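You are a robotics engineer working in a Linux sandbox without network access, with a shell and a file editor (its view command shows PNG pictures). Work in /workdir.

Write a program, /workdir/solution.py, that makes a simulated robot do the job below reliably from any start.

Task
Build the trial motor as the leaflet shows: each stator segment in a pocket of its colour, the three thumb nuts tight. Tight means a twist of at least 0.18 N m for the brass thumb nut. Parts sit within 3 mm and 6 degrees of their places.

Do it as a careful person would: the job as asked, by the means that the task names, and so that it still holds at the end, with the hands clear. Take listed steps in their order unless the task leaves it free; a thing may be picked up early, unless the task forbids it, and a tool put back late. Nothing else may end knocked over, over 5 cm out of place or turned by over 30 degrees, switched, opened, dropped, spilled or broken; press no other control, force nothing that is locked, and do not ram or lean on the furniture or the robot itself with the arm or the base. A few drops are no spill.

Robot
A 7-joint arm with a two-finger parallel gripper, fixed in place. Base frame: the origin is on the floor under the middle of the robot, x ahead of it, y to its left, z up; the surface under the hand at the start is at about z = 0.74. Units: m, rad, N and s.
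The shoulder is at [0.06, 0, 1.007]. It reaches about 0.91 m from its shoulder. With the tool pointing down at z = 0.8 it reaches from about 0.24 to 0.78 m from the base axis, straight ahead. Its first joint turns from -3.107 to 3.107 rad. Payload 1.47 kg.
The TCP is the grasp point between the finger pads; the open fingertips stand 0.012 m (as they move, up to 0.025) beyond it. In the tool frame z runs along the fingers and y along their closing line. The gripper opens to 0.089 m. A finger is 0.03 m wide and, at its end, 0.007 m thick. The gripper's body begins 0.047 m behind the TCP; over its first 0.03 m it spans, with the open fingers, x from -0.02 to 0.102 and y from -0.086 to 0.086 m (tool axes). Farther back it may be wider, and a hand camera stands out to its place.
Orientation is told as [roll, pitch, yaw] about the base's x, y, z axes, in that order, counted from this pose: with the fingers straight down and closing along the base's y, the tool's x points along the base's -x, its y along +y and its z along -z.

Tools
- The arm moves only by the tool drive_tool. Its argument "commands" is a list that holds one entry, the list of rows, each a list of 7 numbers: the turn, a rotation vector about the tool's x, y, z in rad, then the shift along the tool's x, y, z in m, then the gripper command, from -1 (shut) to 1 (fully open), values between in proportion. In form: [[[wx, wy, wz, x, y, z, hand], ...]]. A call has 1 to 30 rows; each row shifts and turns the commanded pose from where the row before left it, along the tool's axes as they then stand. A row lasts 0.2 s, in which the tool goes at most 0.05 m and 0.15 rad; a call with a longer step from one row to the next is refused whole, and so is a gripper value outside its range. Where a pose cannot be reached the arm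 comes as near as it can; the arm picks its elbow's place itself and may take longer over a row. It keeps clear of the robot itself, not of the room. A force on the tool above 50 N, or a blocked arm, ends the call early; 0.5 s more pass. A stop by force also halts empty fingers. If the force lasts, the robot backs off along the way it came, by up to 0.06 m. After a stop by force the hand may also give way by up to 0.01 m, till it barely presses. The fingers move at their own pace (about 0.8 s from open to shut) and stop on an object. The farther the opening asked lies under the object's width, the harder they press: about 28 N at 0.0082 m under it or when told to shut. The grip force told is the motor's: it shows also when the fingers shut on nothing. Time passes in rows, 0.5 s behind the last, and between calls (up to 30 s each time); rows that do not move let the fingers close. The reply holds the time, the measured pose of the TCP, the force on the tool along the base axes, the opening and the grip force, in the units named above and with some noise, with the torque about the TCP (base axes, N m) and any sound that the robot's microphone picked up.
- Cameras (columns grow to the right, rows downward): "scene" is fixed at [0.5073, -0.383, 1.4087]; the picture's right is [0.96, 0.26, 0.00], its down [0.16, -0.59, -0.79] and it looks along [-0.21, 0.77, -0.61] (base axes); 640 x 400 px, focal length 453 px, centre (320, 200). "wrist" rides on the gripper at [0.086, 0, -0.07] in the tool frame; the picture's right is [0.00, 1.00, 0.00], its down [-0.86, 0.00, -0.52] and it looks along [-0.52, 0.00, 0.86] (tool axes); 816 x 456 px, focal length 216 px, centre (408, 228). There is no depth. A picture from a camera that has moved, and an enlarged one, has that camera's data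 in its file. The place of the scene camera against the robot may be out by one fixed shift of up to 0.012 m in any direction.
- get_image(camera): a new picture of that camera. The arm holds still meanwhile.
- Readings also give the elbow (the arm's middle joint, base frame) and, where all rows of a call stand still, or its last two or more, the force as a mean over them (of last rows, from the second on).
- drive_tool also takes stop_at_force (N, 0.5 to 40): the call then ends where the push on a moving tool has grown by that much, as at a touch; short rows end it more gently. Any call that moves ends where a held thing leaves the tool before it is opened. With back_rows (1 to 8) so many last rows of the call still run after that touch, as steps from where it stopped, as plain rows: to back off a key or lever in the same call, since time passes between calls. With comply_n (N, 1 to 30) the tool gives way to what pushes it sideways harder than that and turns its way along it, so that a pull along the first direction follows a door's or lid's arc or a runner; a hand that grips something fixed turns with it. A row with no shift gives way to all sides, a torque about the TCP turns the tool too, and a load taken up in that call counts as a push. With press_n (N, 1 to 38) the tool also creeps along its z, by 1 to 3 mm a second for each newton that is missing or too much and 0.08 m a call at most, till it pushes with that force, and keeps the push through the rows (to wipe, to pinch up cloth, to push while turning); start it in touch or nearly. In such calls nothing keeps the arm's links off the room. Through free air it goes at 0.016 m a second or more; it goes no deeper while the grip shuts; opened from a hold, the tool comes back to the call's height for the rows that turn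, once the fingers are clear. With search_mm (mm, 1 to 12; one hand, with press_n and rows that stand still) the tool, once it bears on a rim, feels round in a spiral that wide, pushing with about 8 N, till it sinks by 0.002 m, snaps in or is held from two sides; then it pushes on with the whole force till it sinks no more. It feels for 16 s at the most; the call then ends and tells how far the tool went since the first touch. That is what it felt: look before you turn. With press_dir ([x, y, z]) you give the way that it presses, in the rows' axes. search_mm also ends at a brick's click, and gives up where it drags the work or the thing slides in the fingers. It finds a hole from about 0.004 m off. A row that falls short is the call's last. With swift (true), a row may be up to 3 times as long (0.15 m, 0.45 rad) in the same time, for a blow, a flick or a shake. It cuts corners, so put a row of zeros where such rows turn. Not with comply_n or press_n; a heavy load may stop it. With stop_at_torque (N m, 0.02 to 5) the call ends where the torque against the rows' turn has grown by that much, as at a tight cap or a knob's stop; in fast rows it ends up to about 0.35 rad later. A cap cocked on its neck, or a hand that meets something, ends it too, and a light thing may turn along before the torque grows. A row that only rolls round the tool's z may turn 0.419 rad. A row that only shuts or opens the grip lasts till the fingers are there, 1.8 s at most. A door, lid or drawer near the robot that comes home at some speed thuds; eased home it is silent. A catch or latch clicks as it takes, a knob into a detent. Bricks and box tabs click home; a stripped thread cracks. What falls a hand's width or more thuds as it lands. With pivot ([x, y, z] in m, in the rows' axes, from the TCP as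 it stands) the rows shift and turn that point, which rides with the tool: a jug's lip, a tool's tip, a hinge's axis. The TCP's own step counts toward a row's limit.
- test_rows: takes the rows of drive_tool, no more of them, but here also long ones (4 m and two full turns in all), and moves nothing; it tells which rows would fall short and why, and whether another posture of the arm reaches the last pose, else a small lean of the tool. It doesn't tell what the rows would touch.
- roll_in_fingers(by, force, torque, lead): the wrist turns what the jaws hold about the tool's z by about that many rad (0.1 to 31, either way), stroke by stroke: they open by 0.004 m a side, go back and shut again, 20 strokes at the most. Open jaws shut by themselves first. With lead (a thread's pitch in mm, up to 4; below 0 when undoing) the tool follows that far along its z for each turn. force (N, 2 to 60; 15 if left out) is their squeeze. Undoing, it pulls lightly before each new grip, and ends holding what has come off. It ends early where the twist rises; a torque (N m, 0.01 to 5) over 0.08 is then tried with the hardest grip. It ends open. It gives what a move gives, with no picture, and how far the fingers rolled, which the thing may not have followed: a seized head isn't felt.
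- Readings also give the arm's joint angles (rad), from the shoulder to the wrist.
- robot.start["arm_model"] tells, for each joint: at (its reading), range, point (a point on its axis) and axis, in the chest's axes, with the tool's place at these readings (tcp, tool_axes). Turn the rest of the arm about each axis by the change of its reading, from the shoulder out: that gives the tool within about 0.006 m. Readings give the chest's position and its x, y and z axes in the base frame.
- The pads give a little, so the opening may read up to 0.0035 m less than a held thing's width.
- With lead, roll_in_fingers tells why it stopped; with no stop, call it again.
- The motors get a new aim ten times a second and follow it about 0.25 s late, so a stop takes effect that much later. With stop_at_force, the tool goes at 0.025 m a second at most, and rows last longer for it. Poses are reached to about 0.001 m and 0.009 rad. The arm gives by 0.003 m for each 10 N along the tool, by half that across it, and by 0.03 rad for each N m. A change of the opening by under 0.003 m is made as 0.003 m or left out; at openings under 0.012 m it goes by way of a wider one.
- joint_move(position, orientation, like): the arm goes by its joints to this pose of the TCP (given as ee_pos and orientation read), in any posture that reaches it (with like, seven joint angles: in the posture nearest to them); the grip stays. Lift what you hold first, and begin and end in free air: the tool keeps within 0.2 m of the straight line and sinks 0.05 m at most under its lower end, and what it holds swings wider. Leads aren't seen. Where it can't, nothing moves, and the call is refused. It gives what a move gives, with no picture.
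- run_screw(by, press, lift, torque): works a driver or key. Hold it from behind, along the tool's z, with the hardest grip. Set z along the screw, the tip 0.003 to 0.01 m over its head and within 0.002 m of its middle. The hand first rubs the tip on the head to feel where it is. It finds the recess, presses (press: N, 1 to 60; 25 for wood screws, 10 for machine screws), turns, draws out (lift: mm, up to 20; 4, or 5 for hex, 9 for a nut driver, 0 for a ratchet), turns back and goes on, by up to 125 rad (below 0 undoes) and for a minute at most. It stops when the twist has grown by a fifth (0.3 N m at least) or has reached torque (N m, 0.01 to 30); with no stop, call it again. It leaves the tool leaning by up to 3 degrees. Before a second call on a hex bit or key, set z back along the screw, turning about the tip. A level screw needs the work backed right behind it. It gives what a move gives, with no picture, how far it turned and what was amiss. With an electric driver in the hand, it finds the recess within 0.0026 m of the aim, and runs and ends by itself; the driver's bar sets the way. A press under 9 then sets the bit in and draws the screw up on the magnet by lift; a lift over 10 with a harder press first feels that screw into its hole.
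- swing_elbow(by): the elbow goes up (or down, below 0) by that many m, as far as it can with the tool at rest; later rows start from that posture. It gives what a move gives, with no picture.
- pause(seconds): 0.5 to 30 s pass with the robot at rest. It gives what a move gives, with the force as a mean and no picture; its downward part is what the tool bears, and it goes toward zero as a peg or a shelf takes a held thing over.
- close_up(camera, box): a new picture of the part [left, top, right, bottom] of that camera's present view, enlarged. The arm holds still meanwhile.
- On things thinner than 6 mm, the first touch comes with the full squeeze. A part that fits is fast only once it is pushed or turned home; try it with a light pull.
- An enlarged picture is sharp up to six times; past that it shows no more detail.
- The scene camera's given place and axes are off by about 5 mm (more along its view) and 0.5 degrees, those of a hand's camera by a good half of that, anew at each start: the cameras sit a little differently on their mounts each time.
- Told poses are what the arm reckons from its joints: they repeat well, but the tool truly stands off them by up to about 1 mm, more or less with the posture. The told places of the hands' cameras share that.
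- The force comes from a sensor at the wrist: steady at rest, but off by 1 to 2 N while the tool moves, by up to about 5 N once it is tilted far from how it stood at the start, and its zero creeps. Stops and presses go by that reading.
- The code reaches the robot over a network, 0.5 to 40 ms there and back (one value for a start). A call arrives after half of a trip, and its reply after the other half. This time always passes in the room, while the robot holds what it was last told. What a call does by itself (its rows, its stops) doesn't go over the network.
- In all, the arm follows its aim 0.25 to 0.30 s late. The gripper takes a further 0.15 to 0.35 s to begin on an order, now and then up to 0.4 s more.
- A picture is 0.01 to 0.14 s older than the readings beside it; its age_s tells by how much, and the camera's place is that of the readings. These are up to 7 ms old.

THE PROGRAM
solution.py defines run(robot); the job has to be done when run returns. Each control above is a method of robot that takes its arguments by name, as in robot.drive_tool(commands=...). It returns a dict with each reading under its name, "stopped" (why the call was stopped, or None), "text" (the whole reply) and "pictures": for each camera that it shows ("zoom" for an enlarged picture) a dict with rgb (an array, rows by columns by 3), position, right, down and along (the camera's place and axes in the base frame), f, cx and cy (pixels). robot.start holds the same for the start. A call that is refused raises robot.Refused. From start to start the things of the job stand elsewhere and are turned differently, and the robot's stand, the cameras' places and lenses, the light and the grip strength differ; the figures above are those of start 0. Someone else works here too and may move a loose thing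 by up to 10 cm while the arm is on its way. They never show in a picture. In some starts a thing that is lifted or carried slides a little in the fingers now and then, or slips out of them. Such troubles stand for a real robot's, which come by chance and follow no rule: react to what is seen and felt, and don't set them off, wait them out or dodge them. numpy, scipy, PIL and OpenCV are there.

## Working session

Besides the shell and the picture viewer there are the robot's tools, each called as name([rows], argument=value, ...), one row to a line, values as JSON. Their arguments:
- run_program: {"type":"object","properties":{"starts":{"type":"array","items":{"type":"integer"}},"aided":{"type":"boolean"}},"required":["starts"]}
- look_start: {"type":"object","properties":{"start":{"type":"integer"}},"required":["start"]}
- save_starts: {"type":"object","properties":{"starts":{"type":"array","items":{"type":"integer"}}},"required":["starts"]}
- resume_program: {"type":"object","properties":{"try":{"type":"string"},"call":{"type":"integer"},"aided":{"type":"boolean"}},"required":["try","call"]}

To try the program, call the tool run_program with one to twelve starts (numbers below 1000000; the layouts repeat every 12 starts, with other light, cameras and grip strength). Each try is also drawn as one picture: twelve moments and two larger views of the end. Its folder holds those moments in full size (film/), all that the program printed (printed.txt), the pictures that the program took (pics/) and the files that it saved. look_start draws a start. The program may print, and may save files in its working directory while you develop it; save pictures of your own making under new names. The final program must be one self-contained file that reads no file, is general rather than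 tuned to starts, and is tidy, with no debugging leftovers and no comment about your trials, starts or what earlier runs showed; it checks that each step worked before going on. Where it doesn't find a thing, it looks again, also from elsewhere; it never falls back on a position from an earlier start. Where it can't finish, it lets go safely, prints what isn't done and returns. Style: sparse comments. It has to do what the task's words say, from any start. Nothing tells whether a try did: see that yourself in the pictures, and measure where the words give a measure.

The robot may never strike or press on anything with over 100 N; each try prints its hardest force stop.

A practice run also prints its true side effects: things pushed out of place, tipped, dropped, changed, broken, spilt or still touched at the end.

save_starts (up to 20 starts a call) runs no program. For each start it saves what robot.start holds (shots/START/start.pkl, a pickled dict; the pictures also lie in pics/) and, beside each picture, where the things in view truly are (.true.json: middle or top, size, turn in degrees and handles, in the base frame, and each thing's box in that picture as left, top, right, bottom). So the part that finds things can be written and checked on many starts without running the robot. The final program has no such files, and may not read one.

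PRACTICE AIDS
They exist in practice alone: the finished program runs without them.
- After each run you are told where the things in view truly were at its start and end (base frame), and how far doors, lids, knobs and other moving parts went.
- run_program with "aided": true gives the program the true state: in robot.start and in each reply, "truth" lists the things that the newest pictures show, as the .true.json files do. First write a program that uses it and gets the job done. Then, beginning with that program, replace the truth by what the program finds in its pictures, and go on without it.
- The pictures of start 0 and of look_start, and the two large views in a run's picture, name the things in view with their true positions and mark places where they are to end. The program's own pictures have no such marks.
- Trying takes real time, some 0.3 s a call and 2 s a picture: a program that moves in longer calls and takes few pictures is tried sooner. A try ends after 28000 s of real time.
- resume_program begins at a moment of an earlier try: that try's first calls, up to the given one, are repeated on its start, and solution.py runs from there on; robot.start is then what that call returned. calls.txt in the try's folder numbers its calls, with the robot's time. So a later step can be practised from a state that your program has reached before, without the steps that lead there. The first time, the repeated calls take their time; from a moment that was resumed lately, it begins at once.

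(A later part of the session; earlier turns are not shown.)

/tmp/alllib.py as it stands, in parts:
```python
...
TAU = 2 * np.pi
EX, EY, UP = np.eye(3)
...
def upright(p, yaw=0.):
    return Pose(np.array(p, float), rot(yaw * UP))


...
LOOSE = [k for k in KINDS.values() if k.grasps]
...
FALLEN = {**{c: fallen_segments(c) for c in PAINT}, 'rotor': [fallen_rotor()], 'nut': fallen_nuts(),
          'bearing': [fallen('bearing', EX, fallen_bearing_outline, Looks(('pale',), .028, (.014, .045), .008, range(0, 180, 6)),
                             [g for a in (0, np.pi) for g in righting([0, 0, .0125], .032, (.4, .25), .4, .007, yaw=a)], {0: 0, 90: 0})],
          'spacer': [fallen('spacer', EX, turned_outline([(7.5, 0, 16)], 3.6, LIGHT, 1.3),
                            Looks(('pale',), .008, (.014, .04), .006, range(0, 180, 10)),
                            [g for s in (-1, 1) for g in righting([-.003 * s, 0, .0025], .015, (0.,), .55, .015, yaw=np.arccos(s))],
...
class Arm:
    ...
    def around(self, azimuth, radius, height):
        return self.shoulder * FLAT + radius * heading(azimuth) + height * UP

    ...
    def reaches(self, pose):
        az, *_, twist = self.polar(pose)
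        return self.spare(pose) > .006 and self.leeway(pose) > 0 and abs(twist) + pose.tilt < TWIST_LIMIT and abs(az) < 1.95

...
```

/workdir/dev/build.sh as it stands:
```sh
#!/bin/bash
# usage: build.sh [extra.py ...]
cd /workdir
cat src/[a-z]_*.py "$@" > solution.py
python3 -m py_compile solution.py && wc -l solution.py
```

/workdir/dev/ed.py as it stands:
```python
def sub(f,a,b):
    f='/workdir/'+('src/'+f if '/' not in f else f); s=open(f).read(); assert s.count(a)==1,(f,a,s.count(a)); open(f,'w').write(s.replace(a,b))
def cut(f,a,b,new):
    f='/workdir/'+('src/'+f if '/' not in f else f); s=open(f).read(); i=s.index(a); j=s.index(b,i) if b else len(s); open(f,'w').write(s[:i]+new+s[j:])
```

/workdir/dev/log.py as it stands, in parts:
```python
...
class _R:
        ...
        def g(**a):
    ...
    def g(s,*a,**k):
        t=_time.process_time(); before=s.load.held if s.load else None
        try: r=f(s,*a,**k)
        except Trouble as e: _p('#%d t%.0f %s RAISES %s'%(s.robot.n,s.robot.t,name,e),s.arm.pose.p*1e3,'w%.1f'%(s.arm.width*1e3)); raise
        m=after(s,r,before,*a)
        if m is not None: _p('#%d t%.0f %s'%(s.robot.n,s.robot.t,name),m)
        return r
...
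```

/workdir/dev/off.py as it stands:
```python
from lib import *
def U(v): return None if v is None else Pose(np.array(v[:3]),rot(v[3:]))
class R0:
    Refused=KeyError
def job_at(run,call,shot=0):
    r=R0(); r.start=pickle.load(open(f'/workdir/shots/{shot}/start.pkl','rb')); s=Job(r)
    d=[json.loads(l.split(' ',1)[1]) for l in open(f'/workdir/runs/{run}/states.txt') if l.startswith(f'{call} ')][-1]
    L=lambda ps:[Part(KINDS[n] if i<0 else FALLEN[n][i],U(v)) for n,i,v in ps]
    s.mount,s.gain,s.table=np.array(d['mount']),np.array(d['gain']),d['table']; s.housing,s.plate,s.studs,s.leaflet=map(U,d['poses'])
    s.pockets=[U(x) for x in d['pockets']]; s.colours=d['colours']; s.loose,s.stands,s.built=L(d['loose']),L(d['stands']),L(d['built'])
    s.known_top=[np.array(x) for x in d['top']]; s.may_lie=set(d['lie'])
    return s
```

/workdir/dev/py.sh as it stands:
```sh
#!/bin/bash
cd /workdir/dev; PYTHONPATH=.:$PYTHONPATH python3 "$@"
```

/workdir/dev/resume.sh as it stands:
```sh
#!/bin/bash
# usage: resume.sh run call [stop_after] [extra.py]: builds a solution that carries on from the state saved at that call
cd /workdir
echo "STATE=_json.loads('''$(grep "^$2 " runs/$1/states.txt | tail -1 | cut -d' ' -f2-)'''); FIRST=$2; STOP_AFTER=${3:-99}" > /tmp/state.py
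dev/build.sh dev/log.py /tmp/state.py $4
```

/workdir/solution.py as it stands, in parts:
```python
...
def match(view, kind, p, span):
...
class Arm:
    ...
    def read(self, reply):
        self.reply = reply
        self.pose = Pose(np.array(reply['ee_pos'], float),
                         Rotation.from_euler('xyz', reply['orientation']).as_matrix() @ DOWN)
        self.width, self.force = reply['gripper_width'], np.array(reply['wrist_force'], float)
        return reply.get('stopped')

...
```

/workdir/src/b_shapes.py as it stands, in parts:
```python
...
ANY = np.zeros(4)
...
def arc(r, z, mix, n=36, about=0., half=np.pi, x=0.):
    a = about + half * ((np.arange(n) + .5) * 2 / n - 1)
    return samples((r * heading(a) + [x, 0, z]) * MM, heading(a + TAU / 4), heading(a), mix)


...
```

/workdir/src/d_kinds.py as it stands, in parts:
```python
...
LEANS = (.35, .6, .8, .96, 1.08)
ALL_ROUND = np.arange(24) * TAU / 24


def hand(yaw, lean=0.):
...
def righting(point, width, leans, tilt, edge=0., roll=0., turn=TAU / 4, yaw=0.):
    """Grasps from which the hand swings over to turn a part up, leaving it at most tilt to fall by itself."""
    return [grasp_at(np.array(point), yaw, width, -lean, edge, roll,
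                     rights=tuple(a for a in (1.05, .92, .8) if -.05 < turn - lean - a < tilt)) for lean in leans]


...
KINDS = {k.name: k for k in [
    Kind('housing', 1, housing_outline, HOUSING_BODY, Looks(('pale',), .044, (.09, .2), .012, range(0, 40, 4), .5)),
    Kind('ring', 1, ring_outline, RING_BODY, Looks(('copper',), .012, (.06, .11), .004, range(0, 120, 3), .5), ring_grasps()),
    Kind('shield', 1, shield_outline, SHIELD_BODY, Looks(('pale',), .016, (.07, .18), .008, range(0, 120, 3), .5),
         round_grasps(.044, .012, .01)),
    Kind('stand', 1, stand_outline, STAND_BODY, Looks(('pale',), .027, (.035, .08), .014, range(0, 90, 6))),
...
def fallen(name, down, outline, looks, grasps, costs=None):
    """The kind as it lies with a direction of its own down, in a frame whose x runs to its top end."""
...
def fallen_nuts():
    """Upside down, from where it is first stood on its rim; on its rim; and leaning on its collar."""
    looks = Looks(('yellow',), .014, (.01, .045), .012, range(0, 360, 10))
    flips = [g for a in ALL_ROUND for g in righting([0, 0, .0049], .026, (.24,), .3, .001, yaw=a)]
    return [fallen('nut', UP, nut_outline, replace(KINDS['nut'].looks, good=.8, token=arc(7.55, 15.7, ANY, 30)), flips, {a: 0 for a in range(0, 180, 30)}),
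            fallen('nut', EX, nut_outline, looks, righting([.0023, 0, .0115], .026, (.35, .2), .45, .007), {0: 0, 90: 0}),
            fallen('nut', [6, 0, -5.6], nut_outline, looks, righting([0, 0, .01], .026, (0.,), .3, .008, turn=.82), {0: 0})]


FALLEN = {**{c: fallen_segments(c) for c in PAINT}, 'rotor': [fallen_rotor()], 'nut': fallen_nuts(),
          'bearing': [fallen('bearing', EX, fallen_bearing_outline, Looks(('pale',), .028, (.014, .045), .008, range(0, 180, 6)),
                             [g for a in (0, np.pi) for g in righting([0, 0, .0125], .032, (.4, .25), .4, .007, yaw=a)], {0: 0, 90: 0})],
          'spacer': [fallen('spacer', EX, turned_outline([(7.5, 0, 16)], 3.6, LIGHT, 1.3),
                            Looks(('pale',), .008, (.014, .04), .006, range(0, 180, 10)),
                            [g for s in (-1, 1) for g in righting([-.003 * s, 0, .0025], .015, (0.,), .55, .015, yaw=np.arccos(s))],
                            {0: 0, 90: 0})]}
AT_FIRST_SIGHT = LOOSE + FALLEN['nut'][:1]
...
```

```bash
cd /workdir; cat > dev/t1.py <<'E'
from off import *
s=job_at('048_start1025',832,5)
arm=s.arm
print(arm.shoulder, s.table, arm.span)
for name,ks in FALLEN.items():
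    if name in('yellow','blue'): continue
    for i,k in enumerate(ks):
        row=[]
        for r in (.3,.36,.7,.76,.8,.83,.86,.88,.9):
            ok=0
            for yaw in np.radians(np.arange(0,360,10)):
                P=upright(arm.around(.3,r,s.table),yaw)
                ok+=any(arm.reaches(P@g.pose) and arm.reaches(P@g.pose+.03*UP) for g in k.grasps)
            row.append(ok)
        print(name,i,len(k.grasps),row)
for k in LOOSE:
        row=[]
        for r in (.3,.36,.7,.76,.8,.83,.86,.88,.9):
            ok=0
            for yaw in np.radians(np.arange(0,360,10)):
                P=upright(arm.around(.3,r,s.table),yaw)
                ok+=any(arm.reaches(P@g.pose) and arm.reaches(P@g.pose+.03*UP) for g in k.grasps)
            row.append(ok)
        print(k.name,len(k.grasps),row)
E
dev/py.sh t1.py; cat src/b_shapes.py | sed -n 1,140p
```

```text
[0.06 0.   1.01] 0.7397863448235974 0.6488493640985225
red 0 75 [36, 36, 36, 36, 36, 36, 36, 29, 0]
red 1 73 [36, 36, 36, 36, 36, 36, 36, 31, 0]
red 2 74 [36, 36, 36, 36, 36, 36, 36, 30, 0]
red 3 74 [36, 36, 36, 36, 36, 36, 36, 25, 0]
red 4 74 [36, 36, 36, 36, 36, 36, 36, 25, 0]
rotor 0 38 [36, 36, 36, 36, 36, 27, 19, 9, 6]
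nut 0 96 [36, 36, 36, 36, 36, 36, 36, 36, 0]
nut 1 26 [36, 36, 36, 36, 36, 36, 28, 15, 0]
nut 2 13 [36, 36, 36, 28, 22, 20, 14, 8, 0]
bearing 0 28 [36, 36, 36, 36, 36, 36, 28, 16, 0]
spacer 0 26 [36, 36, 36, 36, 36, 36, 28, 16, 0]
ring 204 [36, 36, 36, 36, 36, 36, 36, 36, 0]
shield 144 [36, 36, 36, 36, 36, 36, 36, 36, 0]
rotor 144 [36, 36, 36, 36, 36, 36, 36, 36, 36]
red 122 [36, 36, 36, 36, 36, 36, 36, 34, 9]
yellow 122 [36, 36, 36, 36, 36, 36, 36, 34, 9]
blue 122 [36, 36, 36, 36, 36, 36, 36, 34, 9]
bearing 144 [36, 36, 36, 36, 36, 36, 36, 36, 0]
nut 144 [36, 36, 36, 36, 36, 36, 36, 36, 0]
spacer 144 [36, 36, 36, 36, 36, 36, 36, 36, 0]
# ---------------------------------------------------------------- outlines of the parts
# An outline has a row for each edge sample: point, tangent, outward direction, and the mix of
# (red, green, blue, chroma) that is higher inside than outside; all zero takes either sense.

ANY = np.zeros(4)
LIGHT = np.array([.4, .2, .4, 0.])
GREY = np.array([.9, -.6, .4, -.5])
VIVID = np.array([0., 0., 0., 1.])
BRASS = np.array([1., 0., -.8, 0.])
STEEL = np.array([-.5, 0., .8, -.5])
PAINT = {'red': np.array([.8, -1., .2, 0.]), 'yellow': np.array([.4, .5, -.9, 0.]),
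         'blue': np.array([-.5, -.4, .9, 0.])}
STUD_RADIUS = .067
POCKET_RADIUS = .0409
THIRDS, NINTHS = np.arange(3) * TAU / 3, np.arange(9) * TAU / 9
LEAFLET_WIDTH, LEAFLET_LENGTH, LEAFLET_SLOPE = .42, .297, np.radians(62)


def samples(P, T, N, mix):
    return np.hstack([np.broadcast_to(x, (len(P), x.shape[-1])) for x in (P, T, N, mix)])


def line(a, b, outward, mix, step=1.6):
    a, b = np.array(a) * MM, np.array(b) * MM
    n = max(2, round(norm(b - a) / step / MM))
    return samples(a + np.outer((np.arange(n) + .7) / (n + .4), b - a), unit(b - a), np.array(outward, float), mix)


def polygon(corners, z, mix, step=1.6):
    c = np.c_[corners, np.full(len(corners), z)]
    return np.vstack([line(a, b, unit(np.cross(b - a, UP)), mix, step) for a, b in zip(c, np.roll(c, -1, 0))])


def arc(r, z, mix, n=36, about=0., half=np.pi, x=0.):
    a = about + half * ((np.arange(n) + .5) * 2 / n - 1)
    return samples((r * heading(a) + [x, 0, z]) * MM, heading(a + TAU / 4), heading(a), mix)


def flanks(r, z0, z1, eye, mix, step=1.6):
    off = np.arccos(min(1., r * MM / max(norm(eye[:2]), 1e-6)))
    out = [heading(bearing_of(eye) + s * off) for s in (-1, 1)]
    return [line(r * d + z0 * UP, r * d + z1 * UP, d, mix, step) for d in out] if off > .9 else []


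def moved(rows, pose):
    return np.hstack([pose(rows[:, :3]), rows[:, 3:6] @ pose.R.T, rows[:, 6:9] @ pose.R.T, rows[:, 9:]])


def turned(rows, a):
    return moved(rows, upright([0, 0, 0], a))


def unhidden(rows, eye, r, top):
    """Drops the samples that lie behind a cylinder round the part's axis."""
    P = rows[:, :3]
    d = (eye - P) * (np.maximum(top * MM - P[:, 2], 0) / np.maximum(eye[2] - P[:, 2], 1e-6))[:, None]
    t = np.clip(-(P * d * FLAT).sum(1) / np.maximum((d * d * FLAT).sum(1), 1e-12), 0, 1)
    return rows[(norm((P + t[:, None] * d) * FLAT) > r * MM) | (P[:, 2] >= top * MM)]


def half_width(y):
    return 13.25 + .364 * y


def segment_outline(colour):
    mix = PAINT[colour]
    caps = [[(-half_width(a), a), (half_width(a), a), (half_width(b), b), (-half_width(b), b)]
            for a, b in ((5.2, 15), (-15, -10.5))]
    tops = [polygon(c, 44, mix) for c in caps]

    def outline(eye):
        rows = list(tops)
        for s in (-1, 1):
            if (eye - [s * .01325, 0, 0]) @ [s * .94, -.342, 0] > .3 * norm(eye - .04 * UP):
                for a, b in ((7, 15), (-15, -12.2)):
                    for z, m in ((36, mix), (0, ANY)):
                        rows.append(line([s * half_width(a), a, z], [s * half_width(b), b, z], -UP, m))
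                for y, out in ((6.7, 1), (-12, -1)):
                    rows.append(line([s * half_width(y), y, 2], [s * half_width(y), y, 35], out * EY, mix, 4))
        return np.vstack(rows)
    return outline


class Wedge:
    """A block of a segment, with the edges of its faces; the faces named in joined lie against other blocks."""
    FACES = {'in': (0, 1, 5, 4), 'out': (2, 3, 7, 6), 'left': (3, 0, 4, 7), 'right': (1, 2, 6, 5),
             'foot': (3, 2, 1, 0), 'top': (4, 5, 6, 7)}

    def __init__(self, ys, zs, mix, joined=(), inset=0., step=2.):
        corners = np.array([(s * (half_width(y) - inset), y, z) for z in zs
                            for s, y in ((-1, ys[0]), (1, ys[0]), (1, ys[1]), (-1, ys[1]))])
        faces = list(self.FACES.values())
        self.normals = np.array([unit(np.cross(*np.diff(corners[list(f[:3])], axis=0))) for f in faces])
        self.levels = (self.normals * corners[[f[0] for f in faces]]).sum(1) * MM
        self.free = np.array([name not in joined for name in self.FACES])
        rows, self.sides = [], []
        for i, face in enumerate(faces):
            for a, b in zip(face, face[1:] + face[:1]):
                j = next(k for k, other in enumerate(faces) if k != i and a in other and b in other)
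                if mix.any() or self.free[j]:
                    rows.append(line(corners[a], corners[b], unit(np.cross(corners[b] - corners[a], self.normals[i])), mix, step))
                    self.sides += [(i, j)] * len(rows[-1])
        self.rows, self.sides = np.vstack(rows), np.array(self.sides)

    def outline(self, eye):
        facing = self.normals @ eye - self.levels
        front = self.free & (facing > .12 * norm(eye))
        return self.rows[front[self.sides[:, 0]] & ~front[self.sides[:, 1]]]

    def hides(self, P, eye):
        rate = (eye - P) @ self.normals.T
        t = (self.levels - .3 * MM - P @ self.normals.T) / (rate + 1e-12)
        return np.where(rate < 0, t, 0).max(1) < np.where(rate > 0, t, 1).min(1)


def fallen_segment_outline(colour):
    mix = PAINT[colour]
    blocks = [Wedge((5.2, 15), (36, 44), mix, ['foot']), Wedge((-15, -10.5), (36, 44), mix, ['foot']),
              Wedge((5.2, 6.7), (0, 36), mix, ['top', 'out'], step=4), Wedge((-12, -10.5), (0, 36), mix, ['top', 'in'], step=4),
              Wedge((6.7, 15), (0, 36), ANY, ['top', 'in'], step=3), Wedge((-15, -12), (0, 36), ANY, ['top', 'out'], step=3)]
    coil = Wedge((-10.5, 5.2), (3, 41), ANY, inset=1.5)

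    def outline(eye):
        rows = np.vstack([b.outline(eye) for b in blocks])
        return rows[~np.any([b.hides(rows[:, :3], eye) for b in blocks + [coil]], 0)]
    return outline


def bearing_outline(eye):
    return np.vstack([arc(13.1, 16, -LIGHT, 48), arc(8.8, 16, LIGHT, 28),
                      arc(15.8, 15.8, GREY, 20, bearing_of(-eye), 1.5)])


def spacer_outline(eye):
    near, steep = bearing_of(eye), norm(eye[:2]) < .012
    rows = [arc(7.4, 15.6, LIGHT, 22, near + np.pi, 1.5), arc(3.6, 14.7, -LIGHT, 8, near + np.pi, 1.2),
            arc(7.45, 15.6 if steep else .4, LIGHT, 22, near, 1.4)]
    return np.vstack(rows + flanks(7.5, 1, 15, eye, LIGHT, 2.5))
```

```bash
cd /workdir; cat > dev/e1.py <<'E'
from ed import *
f='d_kinds.py'
sub(f,"ALL_ROUND = np.arange(24) * TAU / 24\n","ALL_ROUND = np.arange(24) * TAU / 24\nSQUARE_OR_ASKEW = {0: 0, 90: 0, 30: 3, 60: 3, 120: 3, 150: 3}\n")
cut(f,"    return [fallen('nut', UP,","FALLEN = {",'''    upside_down = replace(KINDS['nut'].looks, good=.8, token=arc(7.55, 15.7, ANY, 30))
    return [fallen('nut', UP, nut_outline, upside_down, flips, dict.fromkeys(SQUARE_OR_ASKEW, 0)),
            fallen('nut', EX, nut_outline, looks, righting([.0023, 0, .0115], .026, (.35, .2), .45, .007), SQUARE_OR_ASKEW),
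            fallen('nut', [6, 0, -5.6], nut_outline, looks, righting([0, 0, .01], .026, (0.,), .3, .008, turn=.82),
                   {**SQUARE_OR_ASKEW, 90: 4})]


''')
sub(f,"righting([0, 0, .0125], .032, (.4, .25), .4, .007, yaw=a)], {0: 0, 90: 0})],","righting([0, 0, .0125], .032, (.4, .25), .4, .007, yaw=a)],\n                             SQUARE_OR_ASKEW)],")
sub(f,"                            {0: 0, 90: 0})]}","                            SQUARE_OR_ASKEW)]}")
E
dev/py.sh e1.py; dev/py.sh t1.py | head -12; dev/resume.sh 048_start1025 832
```

```text
[0.06 0.   1.01] 0.7397863448235974 0.6488493640985225
red 0 75 [36, 36, 36, 36, 36, 36, 36, 29, 0]
red 1 73 [36, 36, 36, 36, 36, 36, 36, 31, 0]
red 2 74 [36, 36, 36, 36, 36, 36, 36, 30, 0]
red 3 74 [36, 36, 36, 36, 36, 36, 36, 25, 0]
red 4 74 [36, 36, 36, 36, 36, 36, 36, 25, 0]
rotor 0 38 [36, 36, 36, 36, 36, 27, 19, 9, 6]
nut 0 96 [36, 36, 36, 36, 36, 36, 36, 36, 0]
nut 1 74 [36, 36, 36, 36, 36, 36, 36, 36, 0]
nut 2 73 [36, 36, 36, 36, 36, 36, 36, 36, 0]
bearing 0 76 [36, 36, 36, 36, 36, 36, 36, 32, 0]
spacer 0 74 [36, 36, 36, 36, 36, 36, 36, 36, 0]
2023 solution.py
```

resume_program(try="048_start1025", call=832)

```text
start 1025: the program ran to its end; ended at 2085 s after 76 calls; force stops 0; side effects: none; picture: runs/049_start1025/film.png
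truly, at the start (base frame, m): trial motor housing middle [0.449, 0.449, 0.794], turned -45.0 degrees; red stator segment middle [0.292, 0.51, 0.762], turned 128.0 degrees; yellow stator segment middle [0.173, 0.702, 0.762], turned 10.0 degrees; blue stator segment middle [0.401, 0.794, 0.762], turned 98.0 degrees; red stator segment middle [0.106, 0.622, 0.762], turned 162.0 degrees; yellow stator segment middle [0.337, 0.619, 0.762], turned 100.0 degrees; blue stator segment middle [0.476, 0.64, 0.762], turned -105.0 degrees; red stator segment middle [0.35, 0.386, 0.762], turned 20.0 degrees; yellow stator segment middle [0.324, 0.722, 0.762], turned 125.0 degrees; blue stator segment middle [0.126, 0.536, 0.762], turned -103.0 degrees; motor bearing middle [0.253, 0.399, 0.748], turned 95.0 degrees; motor bearing middle [0.361, 0.291, 0.748], turned -135.0 degrees; magnet rotor middle [0.853, 0.196, 0.764], turned -125.0 degrees; terminal ring middle [0.555, 0.22, 0.749], turned 35.0 degrees; three-armed end shield middle [0.708, 0.354, 0.749], turned 36.0 degrees; white spacer middle [0.651, 0.143, 0.748], turned -12.0 degrees
truly, at the end (base frame, m): trial motor housing middle [0.449, 0.449, 0.794], turned -45.0 degrees; red stator segment middle [0.478, 0.478, 0.792], turned -45.0 degrees; yellow stator segment middle [0.452, 0.49, 0.792], turned -5.0 degrees; blue stator segment middle [0.425, 0.483, 0.792], turned 35.0 degrees; red stator segment middle [0.46, 0.41, 0.792], turned -165.0 degrees; yellow stator segment middle [0.411, 0.432, 0.792], turned 115.0 degrees; blue stator segment middle [0.432, 0.412, 0.792], turned 155.0 degrees; red stator segment middle [0.409, 0.46, 0.792], turned 75.0 degrees; yellow stator segment middle [0.482, 0.426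, 0.792], turned -125.0 degrees; blue stator segment middle [0.49, 0.453, 0.792], turned -85.0 degrees; motor bearing middle [0.449, 0.449, 0.852], turned 78.0 degrees; magnet rotor middle [0.449, 0.449, 0.819], turned -155.0 degrees; terminal ring middle [0.446, 0.462, 0.822], turned 75.0 degrees; three-armed end shield middle [0.446, 0.462, 0.843], turned 75.0 degrees; white spacer middle [0.488, 0.394, 0.826], turned -67.0 degrees; white spacer middle [0.383, 0.443, 0.826], turned 97.0 degrees
The motor is built, and its nuts are tight.
```

```bash
cd /workdir; cut -c1-220 runs/049_start1025/log.txt | head -60; cp -r src dev/old/src10
```

```text
#838 ---- nut
#840 t1777 notice nut/2/95(857,179) | 1
#840 t1777 approach nut/2/95(857,179) lean 0.60 tw 0.0 cost 4.2 open 43 suits 0 rights () 
#845 t1786 take w25.2 F[ 0.4 -0.7  0. ] q[-0.2  0.4 -0.1]
#851 t1798 put_down nut/2/100(699,163) q[-0.   0.5 -0.4]
#853 t1803 notice nut/2/74(701,161) | 1
#853 t1803 approach nut/2/74(701,161) lean 0.00 tw -1.1 cost 0.0 open 42 suits 0 rights (0.8,) 
#858 t1810 take w26.1 F[-0.1 -0.5 -0.1] q[-0.   0.  -1.1]
#862 t1823 put_down nut100(632,208) q[ 0.4  0.3 -0.4]
#864 t1826 notice nut94(632,208) | 1
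#864 t1826 approach nut94(632,208) lean 0.00 tw -0.0 cost 0.0 open 42 suits 1 rights () 
#868 t1833 take w26.1 F[-0.2 -1.2 -0.3] q[-0.4  0.3 -0.2]
#870 t1837 measure_load  0.83>0.83 d[-0.2  0.6  0.1] r[0. 0. 0.] w26.1 
#872 t1840 foot 106.8 F[ 2.6  0.6 -1.6]
   roll 13.003 6 [477.2 509.5 877.1]
   roll 13.003 6 [477.5 509.3 871.1]
   !! #881 roll_in_fingers the twist at the wrist rose to the torque asked for
   roll 12.182 7 [477.8 509.1 871.6]
#881 t2008 turn 38.2
#884 t2011 inspect nut 0.86 high -1.1 
   !! #892 roll_in_fingers the twist at the wrist rose to the torque asked for
   roll 0.017 2 [487.6 394.1 869.9]
#892 t2036 turn 0.0
   !! #899 roll_in_fingers the twist at the wrist rose to the torque asked for
   roll 0.367 2 [382.6 443.  870.1]
#899 t2059 turn 0.4
   !! #905 roll_in_fingers the twist at the wrist rose to the torque asked for
   roll 0.017 2 [477.3 509.3 870.1]
#905 t2081 turn 0.0
cpu 2
```

```bash
cd /workdir; cat src/a_head.py; sed -n 140,300p src/b_shapes.py; cat src/c_view.py src/e_calib.py
```

```text
"""Builds the trial motor step by step as its leaflet shows, guided by the wrist camera and by touch."""
import re
from contextlib import suppress
from dataclasses import dataclass, replace

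import cv2
import numpy as np
from scipy.ndimage import gaussian_filter1d, maximum_filter1d
from scipy.optimize import least_squares
from scipy.spatial import ConvexHull, cKDTree
from scipy.spatial.distance import cdist
from scipy.spatial.transform import Rotation

MM = 1e-3
TAU = 2 * np.pi
EX, EY, UP = np.eye(3)
FLAT = np.array([1., 1., 0.])
DOWN = np.diag([-1., 1., -1.])
TABLE_GUESS = .74
CAMERA_AT = np.array([.086, 0., -.07])


class Trouble(Exception):
    """A step did not work out."""


class Missing(Exception):
    """A part is nowhere to be seen."""


def rot(v):
    return Rotation.from_rotvec(np.asarray(v, float)).as_matrix()


def rotvec(R):
    return Rotation.from_matrix(R).as_rotvec()


def norm(v):
    return np.linalg.norm(v, axis=-1)


def unit(v):
    return v / np.maximum(norm(v), 1e-12)[..., None]


def wrap(a, period=TAU):
    return (a + period / 2) % period - period / 2


def heading(a):
    return np.stack([np.cos(a), np.sin(a), np.zeros_like(a, float)], -1)


def bearing_of(v):
    return np.arctan2(v[1], v[0])


@dataclass
class Pose:
    p: np.ndarray
    R: np.ndarray

    def __matmul__(self, other):
        return Pose(self.p + self.R @ other.p, self.R @ other.R)

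    def __call__(self, points):
        return np.asarray(points) @ self.R.T + self.p

    def __add__(self, shift):
        return Pose(self.p + shift, self.R)

    def inv(self):
        return Pose(-self.R.T @ self.p, self.R.T)

    @property
    def yaw(self):
        return bearing_of(self.R[:, 0])

    @property
    def tilt(self):
        return np.arccos(min(1., abs(self.R[2, 2])))


def upright(p, yaw=0.):
    return Pose(np.array(p, float), rot(yaw * UP))


ORIGIN = upright([0, 0, 0])



def rotor_outline(eye):
    if norm(eye[:2]) < .035 and eye[2] < .215:
        return np.vstack([unhidden(arc(22.32, 50, np.array([-.7, 2., -1.3, 0.]), 140), eye, 6.5, 118), arc(6, 117, STEEL, 16)])
    disc = unhidden(arc(22.5, 50, BRASS, 64), eye, 7, 118)
    over = min(110., 50 + 15 * max(eye[2] - .05, .01) / max(norm(eye[:2]), .01))
    return np.vstack([disc, arc(5.1, 118, ANY, 10, bearing_of(-eye), 1.5)]
                     + flanks(6, 51, over, eye, -BRASS, max(2., (over - 50) / 8)))


def behind_drum(P, eye, r, z0, z1):
    d = eye - P
    t0, t1 = np.sort((np.array([[z0 + .3], [z1 - .3]]) * MM - P[:, 2]) / (d[:, 2] + 1e-12), 0).clip(0, 1)
    t = np.clip(-(P * d * FLAT).sum(1) / (d * d * FLAT).sum(1).clip(1e-12), t0, t1)
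    return (t1 > t0) & (norm((P + t[:, None] * d) * FLAT) < (r - .3) * MM)


def turned_outline(drums, bore, mix, step=1.5):
    """The outline from any side of a part that is a stack of drums, each given by its radius and its two ends."""
    def outline(eye):
        rows = []
        for r, z0, z1 in drums:
            rows += flanks(r, z0 + .5, z1 - .5, eye, mix, step)
            for z, out in ((z0, -1), (z1, 1)):
                rim = arc(r, z, mix, round(TAU * r / step))
                side, face = ((eye - rim[:, :3]) * rim[:, 6:9]).sum(1) > 0, (eye[2] - z * MM) * out > 0
                rim[:, 8] = out
                rim[side & face, 9:] = ANY
                rows.append(rim[side | face])
        rows = np.vstack(rows)
        P = rows[:, :3]
        rows[np.any([behind_drum(P, 2 * P - eye, *d) for d in drums], 0), 9:] = ANY
        holes = [arc(bore, z - .5 * out, -mix, 14) for z, out in ((drums[0][1], -1), (drums[-1][2], 1))
                 if (eye[2] - z * MM) * out > .4 * norm(eye)]
        return np.vstack([rows[~np.any([behind_drum(P, eye, *d) for d in drums], 0)]] + holes)
    return outline


nut_outline = turned_outline([(7.6, 0, 6.1), (13.35, 6.1, 15.7)], 3.3, BRASS)
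shaded_nut_outline = turned_outline([(7.6, 0, 5.7), (12.85, 5.7, 16)], 4., BRASS)


def mirror_band(eye, r, z0, z1, step, ends, half=.85):
    """A lying drum of polished steel mirrors the table, but for a band that lies between the eye and the sky."""
    middle = bearing_of(unit(eye * FLAT) - EX)
    rows = [line(r * heading(a) + (z0 + 1) * UP, r * heading(a) + (z1 - 1) * UP, heading(a + s * TAU / 4), GREY, step)
            for s in (-1, 1) for a in [middle + s * half]]
    for z, out in ends:
        rows.append(arc(r, z, GREY, int(r) // 3 * 2 + 1, middle, .9 * half))
        rows[-1][:, 6:9] = out * UP
    return np.vstack(rows)


def fallen_rotor_outline(eye):
    body = mirror_band(eye, 24, 20, 50, 2.5, [(20, -1), (50, 1)])
    body = body[abs(body[:, :3] @ unit(np.cross(eye, UP))) > .0065]
    shaft = np.vstack([mirror_band(eye, 6, 52, 118, 3.5, [(118, 1)]), mirror_band(eye, 6, 0, 18, 3.5, [(0, -1)])])
    hidden = .024 * (eye[2] - .035) / norm(eye[:2])
    return np.vstack([body, shaft[(shaft[:, 2] > .05 + max(0., -hidden)) | (shaft[:, 2] < .02 - max(0., hidden))]])


def fallen_bearing_outline(eye):
    seal = [arc(13.1, 15.5 if eye[2] > 0 else .5, -LIGHT, 16)] if abs(eye[2] - .008) > .25 * norm(eye) else []
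    return np.vstack([mirror_band(eye, 16, 0, 16, 3, [(.15, -1), (15.85, 1)], .95)] + seal)


def silhouette(r, height, eye, mix, n, half=np.pi, hole=False):
    """The edge of a plate round a stud's place, which is its top edge on the far side."""
    rows = arc(r, 0, mix, n, 0, half, STUD_RADIUS / MM)
    rows[:, 2] = height * MM * ((((eye - rows[:, :3]) * rows[:, 6:9]).sum(1) < 0) != hole)
    return rows


def thrice(third, eye):
    return np.vstack([turned(third(rot(-a * UP) @ eye), a) for a in THIRDS])


def ring_outline(eye):
    tracks = [arc(r + 1.56 * s, 11.1, s * BRASS, 5, 0, .85) for r in (35.9, 41.9, 47.9) for s in (-1, 1)]
    post = turned(arc(3.25, 16.9, np.array([0., 1., -.3, 0.]), 12, x=42), TAU / 6)
    rows = thrice(lambda e: np.vstack(tracks + [post, silhouette(9, 3.3, e, np.array([0., -1., 0., 0.]), 12, 2.)]), eye)
    return unhidden(rows, eye, 53, 11)


def shield_outline(eye):
    def arm(e):
        sides = [line([27, 8 * s, z], [55, 8 * s, z], s * EY, GREY, 5) for s in (-1, 1) for z in [6 * (s * e[1] < .008)]]
        return np.vstack(sides + [silhouette(9.75, 5.9, e, GREY, 16, 2.),
                                  arc(3.5, 6, -LIGHT, 8, bearing_of(e - STUD_RADIUS * EX), 1.5, STUD_RADIUS / MM)])
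    far = bearing_of(-eye)
    return np.vstack([unhidden(thrice(arm, eye), eye, 22, 18), arc(22, 17.6, LIGHT, 12, far, 1.3),
                      arc(17.5, 18, ANY, 12, far + np.pi, 1.2), arc(16.45, 16.7, ANY, 12, far, 1.2)])


def black_square(half, z):
    """The edges of a plate that lie on the far side, where its top borders on the table."""
    rows = polygon(half * np.array([(-1, -1), (1, -1), (1, 1), (-1, 1)]), z, np.array([0., -1., 0., 0.]), 6)
    return lambda eye: rows[((eye - rows[:, :3]) * rows[:, 6:9]).sum(1) < 0]


plate_outline, stand_base_outline = black_square(90, 10), black_square(35, 5)


def stand_outline(eye):
    return np.vstack([arc(22, 27.5, LIGHT, 30, bearing_of(-eye), 1.6), arc(6.9, 27, -LIGHT, 12), stand_base_outline(eye)])


RIM_MARKS = np.vstack([turned(polygon([(58.1, -10), (63, -10), (63, 10), (58.1, 10)], 44.3, VIVID, 4), k * TAU / 9)
                       for k in range(9)])
FLOOR_MARKS = np.vstack([turned(polygon([(36.1, -6.9), (49.8, -6.9), (49.8, 6.9), (36.1, 6.9)], 30.3, VIVID, 5), k * TAU / 9)
                         for k in range(9)])


def housing_outline(eye):
    P = FLOOR_MARKS[:, :3]
    at_rim = P + (eye - P) * (.044 - P[:, 2:]) / (eye[2] - P[:, 2:])
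    clear = (norm(at_rim[:, :2]) < .055) & (norm((at_rim - P)[:, :2]) < .009)
    return np.vstack([RIM_MARKS, FLOOR_MARKS[clear], arc(64.1, 44, LIGHT, 40, bearing_of(-eye), 1.4)])


def stud_outline(eye):
    return thrice(lambda e: np.vstack([arc(6.5, 43, LIGHT, 12, 0, 1.2, 67), arc(2, 108.5, ANY, 6, x=67)]), eye)


LEAFLET_RISE = LEAFLET_LENGTH * np.array([0, np.cos(LEAFLET_SLOPE), np.sin(LEAFLET_SLOPE)])
LEAFLET_EDGE = np.vstack([line(-LEAFLET_WIDTH / 2 / MM * EX, LEAFLET_WIDTH / 2 / MM * EX, -EY, GREY, 15)]
                         + [line(x * EX, x * EX + .4 * LEAFLET_RISE / MM, np.sign(x) * EX, GREY, 15)
                            for x in (-LEAFLET_WIDTH / 2 / MM, LEAFLET_WIDTH / 2 / MM)])


# ---------------------------------------------------------------- the room that things take, as surface points

def drum(r, z0, z1, x=0., hollow=0.):
    circles = [(q, z1) for q in np.arange(r, hollow, -4)] + [(r, z) for z in np.arange(z0, z1, 6)]
    return np.vstack([arc(q, z, ANY, 4 * int(.36 * q + 1), x=x)[:, :3] for q, z in circles])


def sheet(corner, a, b, step):
    u, v = np.meshgrid(*(np.linspace(0, 1, int(norm(np.array(e)) / step) + 2) for e in (a, b)))
    return (np.array(corner) + np.outer(u, a) + np.outer(v, b)) * MM


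def threefold(points):
    return np.vstack([points @ rot(a * UP).T for a in THIRDS])


SEGMENT_BODY = np.array([(u * half_width(y), y, z) for y in np.linspace(-15, 15, 8) for u in np.linspace(-1, 1, 8)
                         for z in np.linspace(0, 44, 9) if abs(u) == 1 or abs(y) == 15 or z in (0, 44)]) * MM
RING_BODY = np.vstack([drum(53, 0, 11, hollow=28), threefold(drum(9, 0, 4, 67)), threefold(drum(3.3, 11, 17, -42))])
SHIELD_BODY = np.vstack([drum(22, 0, 18), threefold(np.vstack([
    drum(9.8, 0, 6, 67), sheet([22, -8, 6], 36 * EX, 16 * EY, 5), sheet([22, -2, 11], 22 * EX, 4 * EY, 5)]))])
HOUSING_BODY = np.vstack([drum(64, 10, 44, hollow=55), threefold(drum(3, 44, 108.5, 67)), threefold(drum(6.5, 25, 43, 67))])
NUT_BODY = np.vstack([drum(7.8, 0, 0), drum(13.4, 6, 15.6)])
ROTOR_BODY = np.vstack([drum(6, 0, 118), drum(24, 20, 50), drum(24, 20, 20)])
STAND_BODY = np.vstack([drum(22, 5, 28), sheet([-35, -35, 7], 70 * EX, 70 * EY, 5)])
PLATE_BODY = sheet([-90, -90, 10], 180 * EX, 180 * EY, 6)
LEAFLET_BODY = sheet(-LEAFLET_WIDTH / 2 / MM * EX, LEAFLET_WIDTH / MM * EX, LEAFLET_RISE / MM, 9)


# ---------------------------------------------------------------- pictures

class View:
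    """A picture with its camera, corrected for the mount's error and the colour cast."""

    def __init__(self, pic, mount=np.zeros(6), gain=1.):
        self.img = pic['rgb']
        self.size = np.array(self.img.shape[1::-1])
        self.f, self.c = pic['f'], np.array([pic['cx'], pic['cy']]) - .5
        u, _, v = np.linalg.svd(np.array([pic['right'], pic['down'], pic['along']]).T)
        self.told = Pose(np.array(pic['position'], float), u @ v)
        self.screens, self.least_shown = (), .45
        self.remount(mount)
        self.recolour(gain)

    def recolour(self, gain):
        rgb = self.img[..., :3] * np.float32(gain)
        self.img = np.dstack([rgb, np.ptp(rgb, axis=2)]).astype(np.float32)
        self.masks = classify(self.img)

    def remount(self, mount):
        self.cam = self.told @ Pose(mount[:3], rot(mount[3:6]))
        self.eye = self.cam.p

    def project(self, P):
        q = (P - self.eye) @ self.cam.R
        return self.f * q[..., :2] / np.maximum(q[..., 2:], 1e-3) + self.c

    def at_height(self, uv, z):
        uv = np.asarray(uv, float)
        d = np.concatenate([(uv - self.c) / self.f, np.ones(uv.shape[:-1] + (1,))], -1) @ self.cam.R.T
        return self.eye + d * (z - self.eye[2]) / np.minimum(d[..., 2:], -.05)

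    def pixel(self, P):
        return max((P - self.eye) @ self.cam.R[:, 2], .02) / self.f

    def colours(self, uv, img=None):
        m = uv.reshape(-1, uv.shape[-2], 2).astype(np.float32)
        out = cv2.remap(self.img if img is None else img, m, None, cv2.INTER_LINEAR, borderMode=cv2.BORDER_REPLICATE)
        return out.reshape(*uv.shape[:-1], -1)

    def shows(self, P, margin=3):
        """Which points lie in the picture and not behind the hand."""
        uv = self.project(P)
        ok = ((uv > margin) & (uv < self.size - 1 - margin)).all(-1)
        for frame, lo, hi in self.screens:
            e = frame(self.eye)
            d = frame(P) - e + 1e-12
            a, b = (lo - e) / d, (hi - e) / d
            enter, leave = np.minimum(a, b).max(-1), np.maximum(a, b).min(-1)
            ok &= (enter > leave) | (enter > 1) | (leave < 0)
        return ok

    def clear_of(self, points):
        """Which pixels do not show the things that these points cover."""
        uv = self.project(points[self.shows(points)]).round().astype(int)
        clear = np.ones(self.size[::-1], np.uint8)
        clear[uv[:, 1], uv[:, 0]] = 0
        return cv2.distanceTransform(clear, cv2.DIST_L2, 3) > .005 / self.pixel(self.at_height(self.c, TABLE_GUESS))

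    def place(self, outline, pose):
        rows = outline(pose.inv()(self.eye))
        P = pose(rows[:, :3])
        uv = self.project(P)
        t = unit(self.project(P + 1e-4 * rows[:, 3:6] @ pose.R.T) - uv)
        n = t[:, ::-1] * [1, -1]
        n *= np.sign(((self.project(P + 1e-4 * rows[:, 6:9] @ pose.R.T) - uv) * n).sum(1) + 1e-12)[:, None]
        return rows, P, uv, n

    def search(self, outline, poses, span, step):
        """Coarse match: slides each pose over a square of the table plane and gives the best."""
        g = np.arange(-span, span + step / 2, step)
        shifts = np.stack(np.meshgrid(g, g, [0.]), -1).reshape(-1, 3)
        gap = max(1.2, .8 * step / self.pixel(poses[0].p))
        img = cv2.GaussianBlur(self.img, (0, 0), gap / 2) if gap > 2 else self.img
        best = (-1., poses[0])
        for pose in poses:
            rows, P, uv, n = self.place(outline, pose)
            keep = np.flatnonzero(self.shows(P))[::1 + len(P) // 130]
            if len(keep) < 8:
                continue
            at, mix = self.project(P[keep] + shifts[:, None]), rows[keep, 9:]
            d = self.colours(at - gap * n[keep], img) - self.colours(at + gap * n[keep], img)
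            score = np.tanh(contrast(d, mix) / 30).sum(1) / max(len(keep), .6 * min(len(P), 130))
            if score.max() > best[0]:
                best = (score.max(), pose + shifts[score.argmax()])
        return best

    def stands_out(self, outline, pose):
        """The share of an outline that has grey just inside and the table just outside."""
        _, P, uv, n = self.place(outline, pose)
        step = n * .003 / self.pixel(pose.p)
        inside, outside = (self.colours(uv + s * step, self.masks[m].astype(np.float32))[:, 0] for s, m in ((-1, 'neutral'), (1, 'table')))
        shown = self.shows(P)
        return (inside * outside)[shown].sum() / max(shown.sum(), .8 * len(P))

    def sharpness(self, outline, pose):
        """How much of the change in brightness across an outline comes within three pixels; for a glint it is little."""
        _, _, uv, n = self.place(outline, pose)
        profile = self.colours(uv[:, None] + np.arange(-6, 7)[:, None] * n[:, None])[..., :3].mean(-1)
        return np.median(abs(profile[:, 3:] - profile[:, :-3]).max(1) / (np.ptp(profile, axis=1) + 5))

    def edges(self, outline, pose, reach):
        """Finds the picture's edge across each visible sample."""
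        rows, P, uv, n = self.place(outline, pose)
        total, keep = len(P), self.shows(P)
        rows, uv, n = rows[keep], uv[keep], n[keep]
        if len(uv) < 8:
            return None
        reach = max(1.5, reach / self.pixel(pose.p))
        s = np.arange(-np.ceil(reach) - 3, np.ceil(reach) + 3.1, .5)
        across = uv[:, None] + s[:, None] * n[:, None]
        profile = sum(self.colours(across + k * (n[:, ::-1] * [1, -1])[:, None]) for k in (-1.2, 0, 1.2)) / 3
        drop = -6 * gaussian_filter1d(profile, 1.8, axis=1, order=1, mode='nearest')
        force = contrast(drop.transpose(1, 0, 2), rows[:, 9:]).T
        peak = (force >= np.roll(force, 1, 1)) & (force > np.roll(force, -1, 1)) & (force > 7) & (abs(s) <= reach)
        i = (peak * np.sqrt(abs(force)) * np.exp(-(s / reach) ** 2)).argmax(1).clip(1, len(s) - 2)
        k = np.arange(len(i))
        a, b, c = force[k, i - 1], force[k, i], force[k, i + 1]
        offset = s[i] + .25 * np.clip((a - c) / np.minimum(a - 2 * b + c, -1e-6), -2, 2)
        ok = peak[k, i]
        return rows[ok, :3], (uv + offset[:, None] * n)[ok], n[ok], max(len(uv), self.least_shown * total)


def contrast(d, mix):
    signed = (d * mix).sum(-1)
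    return signed if mix.any(1).all() else np.where(mix.any(1), signed, .6 * norm(d[..., :3]))


def refine(views, outline, pose, slack, reaches=(2.5, 1.2, .7), frame=np.eye(3)):
    """Fits a pose to the edges; slack is how far it may stray along and about the axes of frame."""
    start, x, slack, score = pose, np.zeros(6), np.array(slack, float), 0.
    for reach in reaches:
        found = [(v, e) for v in views for e in [v.edges(outline, pose, reach * MM)] if e and len(e[0]) > 5]
        if not found:
            return 0., pose
        for _ in range(4):
            H, g, hits = np.eye(6), -x, 0
            for view, (P, uv, n, _) in found:
                W = pose(P)
                q = (W - view.eye) @ view.cam.R
                miss = ((uv - view.project(W)) * n).sum(1)
                grad = np.c_[n, -(n * q[:, :2]).sum(1) / q[:, 2]] * (view.f / q[:, 2:]) @ view.cam.R.T
                J = np.hstack([grad @ frame, np.cross(W - pose.p, grad) @ frame]) * slack
                fine = max(.7, .3 * MM / view.pixel(pose.p))
                scale = max(.6 * fine, reach * MM / view.pixel(pose.p) / 3.5)
                w = 1 / (1 + (miss / scale) ** 2) ** 2 / fine ** 2
                H, g = H + J.T @ (J * w[:, None]), g + J.T @ (w * miss)
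                hits += (abs(miss) < 1.3 * fine).sum()
            x = x + np.linalg.solve(H, g)
            pose = Pose(start.p + frame @ (x * slack)[:3], rot(frame @ (x * slack)[3:]) @ start.R)
        score = hits / sum(e[3] for _, e in found)
    return score, pose


def classify(img):
    r, g, b, chroma = np.moveaxis(img, -1, 0)
    top = np.maximum(np.maximum(r, g), b)
    green = (g > 1.18 * r) & (g > 1.08 * b)
    warm = (r > 60) & (r > .98 * g) & (g - b > .15 * r)
    return {'table': green, 'other': ~green,
            'red': (r > 60) & (g < .52 * r) & (abs(g - b) < .15 * r),
            'blue': (b > 60) & (b > 1.45 * r) & (b > 1.2 * g),
            'yellow': warm & (g > .58 * r) & (g - b > .26 * r),
            'copper': warm & (g < .62 * r),
            'pale': ~green & (chroma < .24 * top) & (top > 105),
            'neutral': ~green & (chroma < .24 * top + 6)}


def blobs(view, mask, z):
    """Gives the middle, the deepest point and the length of each patch, taken to lie at height z."""
    out = []
    for contour in cv2.findContours(mask.astype(np.uint8), cv2.RETR_LIST, cv2.CHAIN_APPROX_NONE)[0]:
        if len(contour) < 10 or cv2.contourArea(contour, True) > -12:
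            continue
        P = view.at_height(contour[:, 0], z)
        (x, y), r = cv2.minEnclosingCircle(P[:, :2].astype(np.float32) * 1000)
        corner = contour[:, 0].min(0) - 1
        filled = np.zeros((np.ptp(contour[:, 0], axis=0) + 3)[::-1], np.uint8)
        cv2.drawContours(filled, [contour - corner], 0, 1, -1)
        deepest = cv2.minMaxLoc(cv2.distanceTransform(filled, cv2.DIST_L2, 5))[3] + corner
        out.append((np.array([x * MM, y * MM, z]), view.at_height(deepest, z), 2 * r * MM))
    return out


def novelty(before, now, z, wanted):
    """How surely each pixel shows something that an earlier picture from the same place does not; shadows do not count."""
    P = now.at_height(np.stack(np.meshgrid(*map(np.arange, now.size)), -1), z)
    old, new = (cv2.GaussianBlur(img[..., :3], (0, 0), 1.2) for img in (before.colours(before.project(P)), now.img))
    near = np.ones((5, 5), np.uint8)
    change = np.maximum(new - cv2.dilate(old, near), .62 * cv2.erode(old, near) - new).max(-1)
    return np.clip((change - 6) / 16, 0, 1) * (wanted(P) & now.shows(P) & before.shows(P))


def fit_body(views, maps, body, start):
    """The pose in any attitude at which a body covers the most of each view's map, by a random search that narrows."""
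    rng, middle = np.random.default_rng(0), body.mean(0)
    sizes = [np.ceil(v.size * v.pixel(start) / .004).astype(int) for v in views]
    maps = [cv2.resize(m.astype(np.float32), size, interpolation=cv2.INTER_AREA) for m, size in zip(maps, sizes)]
    turns, places = Rotation.from_quat(rng.normal(size=(2000, 4))), start + rng.normal(0, .005, (2000, 3))
    for spread in np.geomspace(1, .1, 12):
        P, score = (body - middle) @ turns.inv().as_matrix() + places[:, None], 0
        for view, values, size in zip(views, maps, sizes):
            cells = np.sort(((view.project(P) + .5) * size / view.size).astype(int).clip(0, size - 1) @ [1, size[0]], 1)
            score = score + (values.ravel()[cells] * (np.diff(cells, prepend=-1) > 0)).sum(1)
        best = np.argsort(-score)[:60].repeat(10)
        steps = spread * rng.normal(size=(2, len(best), 3)) * (np.arange(len(best)) % 10 > 0)[:, None]
        turns, places = Rotation.from_rotvec(.35 * steps[0]) * turns[best], places[best] + .005 * steps[1]
    R = turns[0].as_matrix()
    return score.max() * .004 ** 2 / len(views), Pose(places[0] - R @ middle, R)
def match_housing(view, p, turns, span):
    """Finds the housing in a picture whose camera is not yet calibrated."""
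    poses = [upright(p + dz * UP, a) for a in turns for dz in (-.007, 0, .007)]
    pose = view.search(housing_outline, poses, span, .002)[1]
    return refine([view], housing_outline, pose, (.01, .01, .01, .02, .02, .1), (3, 2, 1.2, .7))


def calibrate(views, housing, free):
    """Fits the camera's mount and the housing's pose together to views from all round; free masks the housing's shift."""
    found = []
    for view in views:
        score, pose = match_housing(view, housing.p, [housing.yaw], .02)
        if score > .5:
            found.append((view, view.edges(housing_outline, pose, .7 * MM)))
    if len(found) < 4:
        raise Trouble('the housing is not seen well enough')

    def misses(x):
        pose, out = upright(housing.p + free * x[6:9], housing.yaw + x[9]), [.3 * x[:6] / .005, x[8:9] / .01]
        for view, (P, uv, n, _) in found:
            view.remount(x[:6])
            out.append(((uv - view.project(pose(P))) * n).sum(1))
        return np.concatenate(out)

    x = least_squares(misses, np.zeros(10), x_scale=1e-3).x
    fit = least_squares(misses, x, x_scale=1e-3, loss='cauchy', f_scale=.4)
    misses(fit.x)
    return fit.x[:6], upright(housing.p + free * fit.x[6:9], housing.yaw + fit.x[9])


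def find_leaflet(views, housing, facing):
    """Looks for the foot of the standing leaflet beyond the housing."""
    maps = [cv2.blur(m['pale'] - 1. * m['table'], (5, 5)).astype(np.float32) for m in (v.masks for v in views)]
    rows = LEAFLET_EDGE[::2]
    probes = np.vstack([rows[:, :3] + s * .014 * rows[:, 6:9] for s in (-1, 1)])
    sense = np.repeat([1, -1], len(rows))
    grid = np.stack(np.meshgrid(np.arange(.12, .5, .015), np.arange(-.4, .4, .02), [0.]), -1).reshape(-1, 3)
    places = housing.p + grid @ rot(facing * UP).T
    best = (0., None)
    for yaw in facing - TAU / 4 + np.arange(-.75, .8, .075):
        P = places[:, None] + probes @ rot(yaw * UP).T
        seen = [v.shows(P) for v in views]
        votes = sum(v.colours(v.project(P), m)[..., 0] * s for v, m, s in zip(views, maps, seen))
        score = (votes / np.maximum(sum(seen), 1) * sense).mean(1)
        if score.max() > best[0]:
            best = (score.max(), upright(places[score.argmax()], yaw))
    if best[0] < .35:
        return None
    return refine(views, lambda eye: LEAFLET_EDGE, best[1], (.02, .02, 1e-5, .05, 1e-5, .1), (20, 10, 5, 3))[1]
```

```bash
cd /workdir; dev/build.sh; python3 - <<'E'
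import ast,re,collections
src=open('solution.py').read()
t=ast.parse(src)
words=collections.Counter(re.findall(r'[A-Za-z_]\w*',src))
for n in ast.walk(t):
    if isinstance(n,(ast.FunctionDef,ast.ClassDef)) and words[n.name]<2: print('unused def',n.name)
    if isinstance(n,ast.Name) and isinstance(n.ctx,ast.Store) and words[n.id]<2: print('unused var',n.id,n.lineno)
    if isinstance(n,ast.Attribute) and isinstance(n.ctx,ast.Store) and words[n.attr]<2: print('unused attr',n.attr)
    if isinstance(n,ast.FunctionDef):
        used={x.id for x in ast.walk(n) if isinstance(x,ast.Name) and isinstance(x.ctx,ast.Load)}
        for a in n.args.args:
            if a.arg not in used and a.arg!='self': print('unused arg',n.name,a.arg)
        for x in ast.walk(n):
            if isinstance(x,ast.Name) and isinstance(x.ctx,ast.Store) and x.id not in used and x.id!='_': print('unused local',n.name,x.id)
L=src.split('\n')
print(collections.Counter(min(len(l)//10*10,150) for l in L if len(l)>=120))
print([i+1 for i,l in enumerate(L) if re.match(r'(def|class) |# ---',l) and i>2 and L[i-1].strip() and not L[i-1].startswith('@')])
print([i+1 for i in range(3,len(L)) if not L[i].strip() and not L[i-1].strip() and not L[i-2].strip()])
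E
grep -n "'other'" solution.py; grep -n "print(" solution.py; python3 -m pyflakes solution.py 2>&1 | head; python3 -m pycodestyle --max-line-length=140 solution.py 2>&1 | head
```

```text
1923 solution.py
unused def run
unused def __matmul__
unused def __call__
unused def __add__
unused local search uv
unused def __post_init__
unused var PLATE_TOP 1105
Counter({120: 41, 130: 14})
[600]
[]
550:    return {'table': green, 'other': ~green,
1895:                print(f'Trying again, as {trouble}.')
1912:                print(f'The hand is not clear yet, as {trouble}.')
1919:        print('The motor is built, and its nuts are tight.')
1922:        print(f'Stopped, as {trouble}. Not done: {", ".join(left)}.')
python3.13: No module named pyflakes
python3.13: No module named pycodestyle
```

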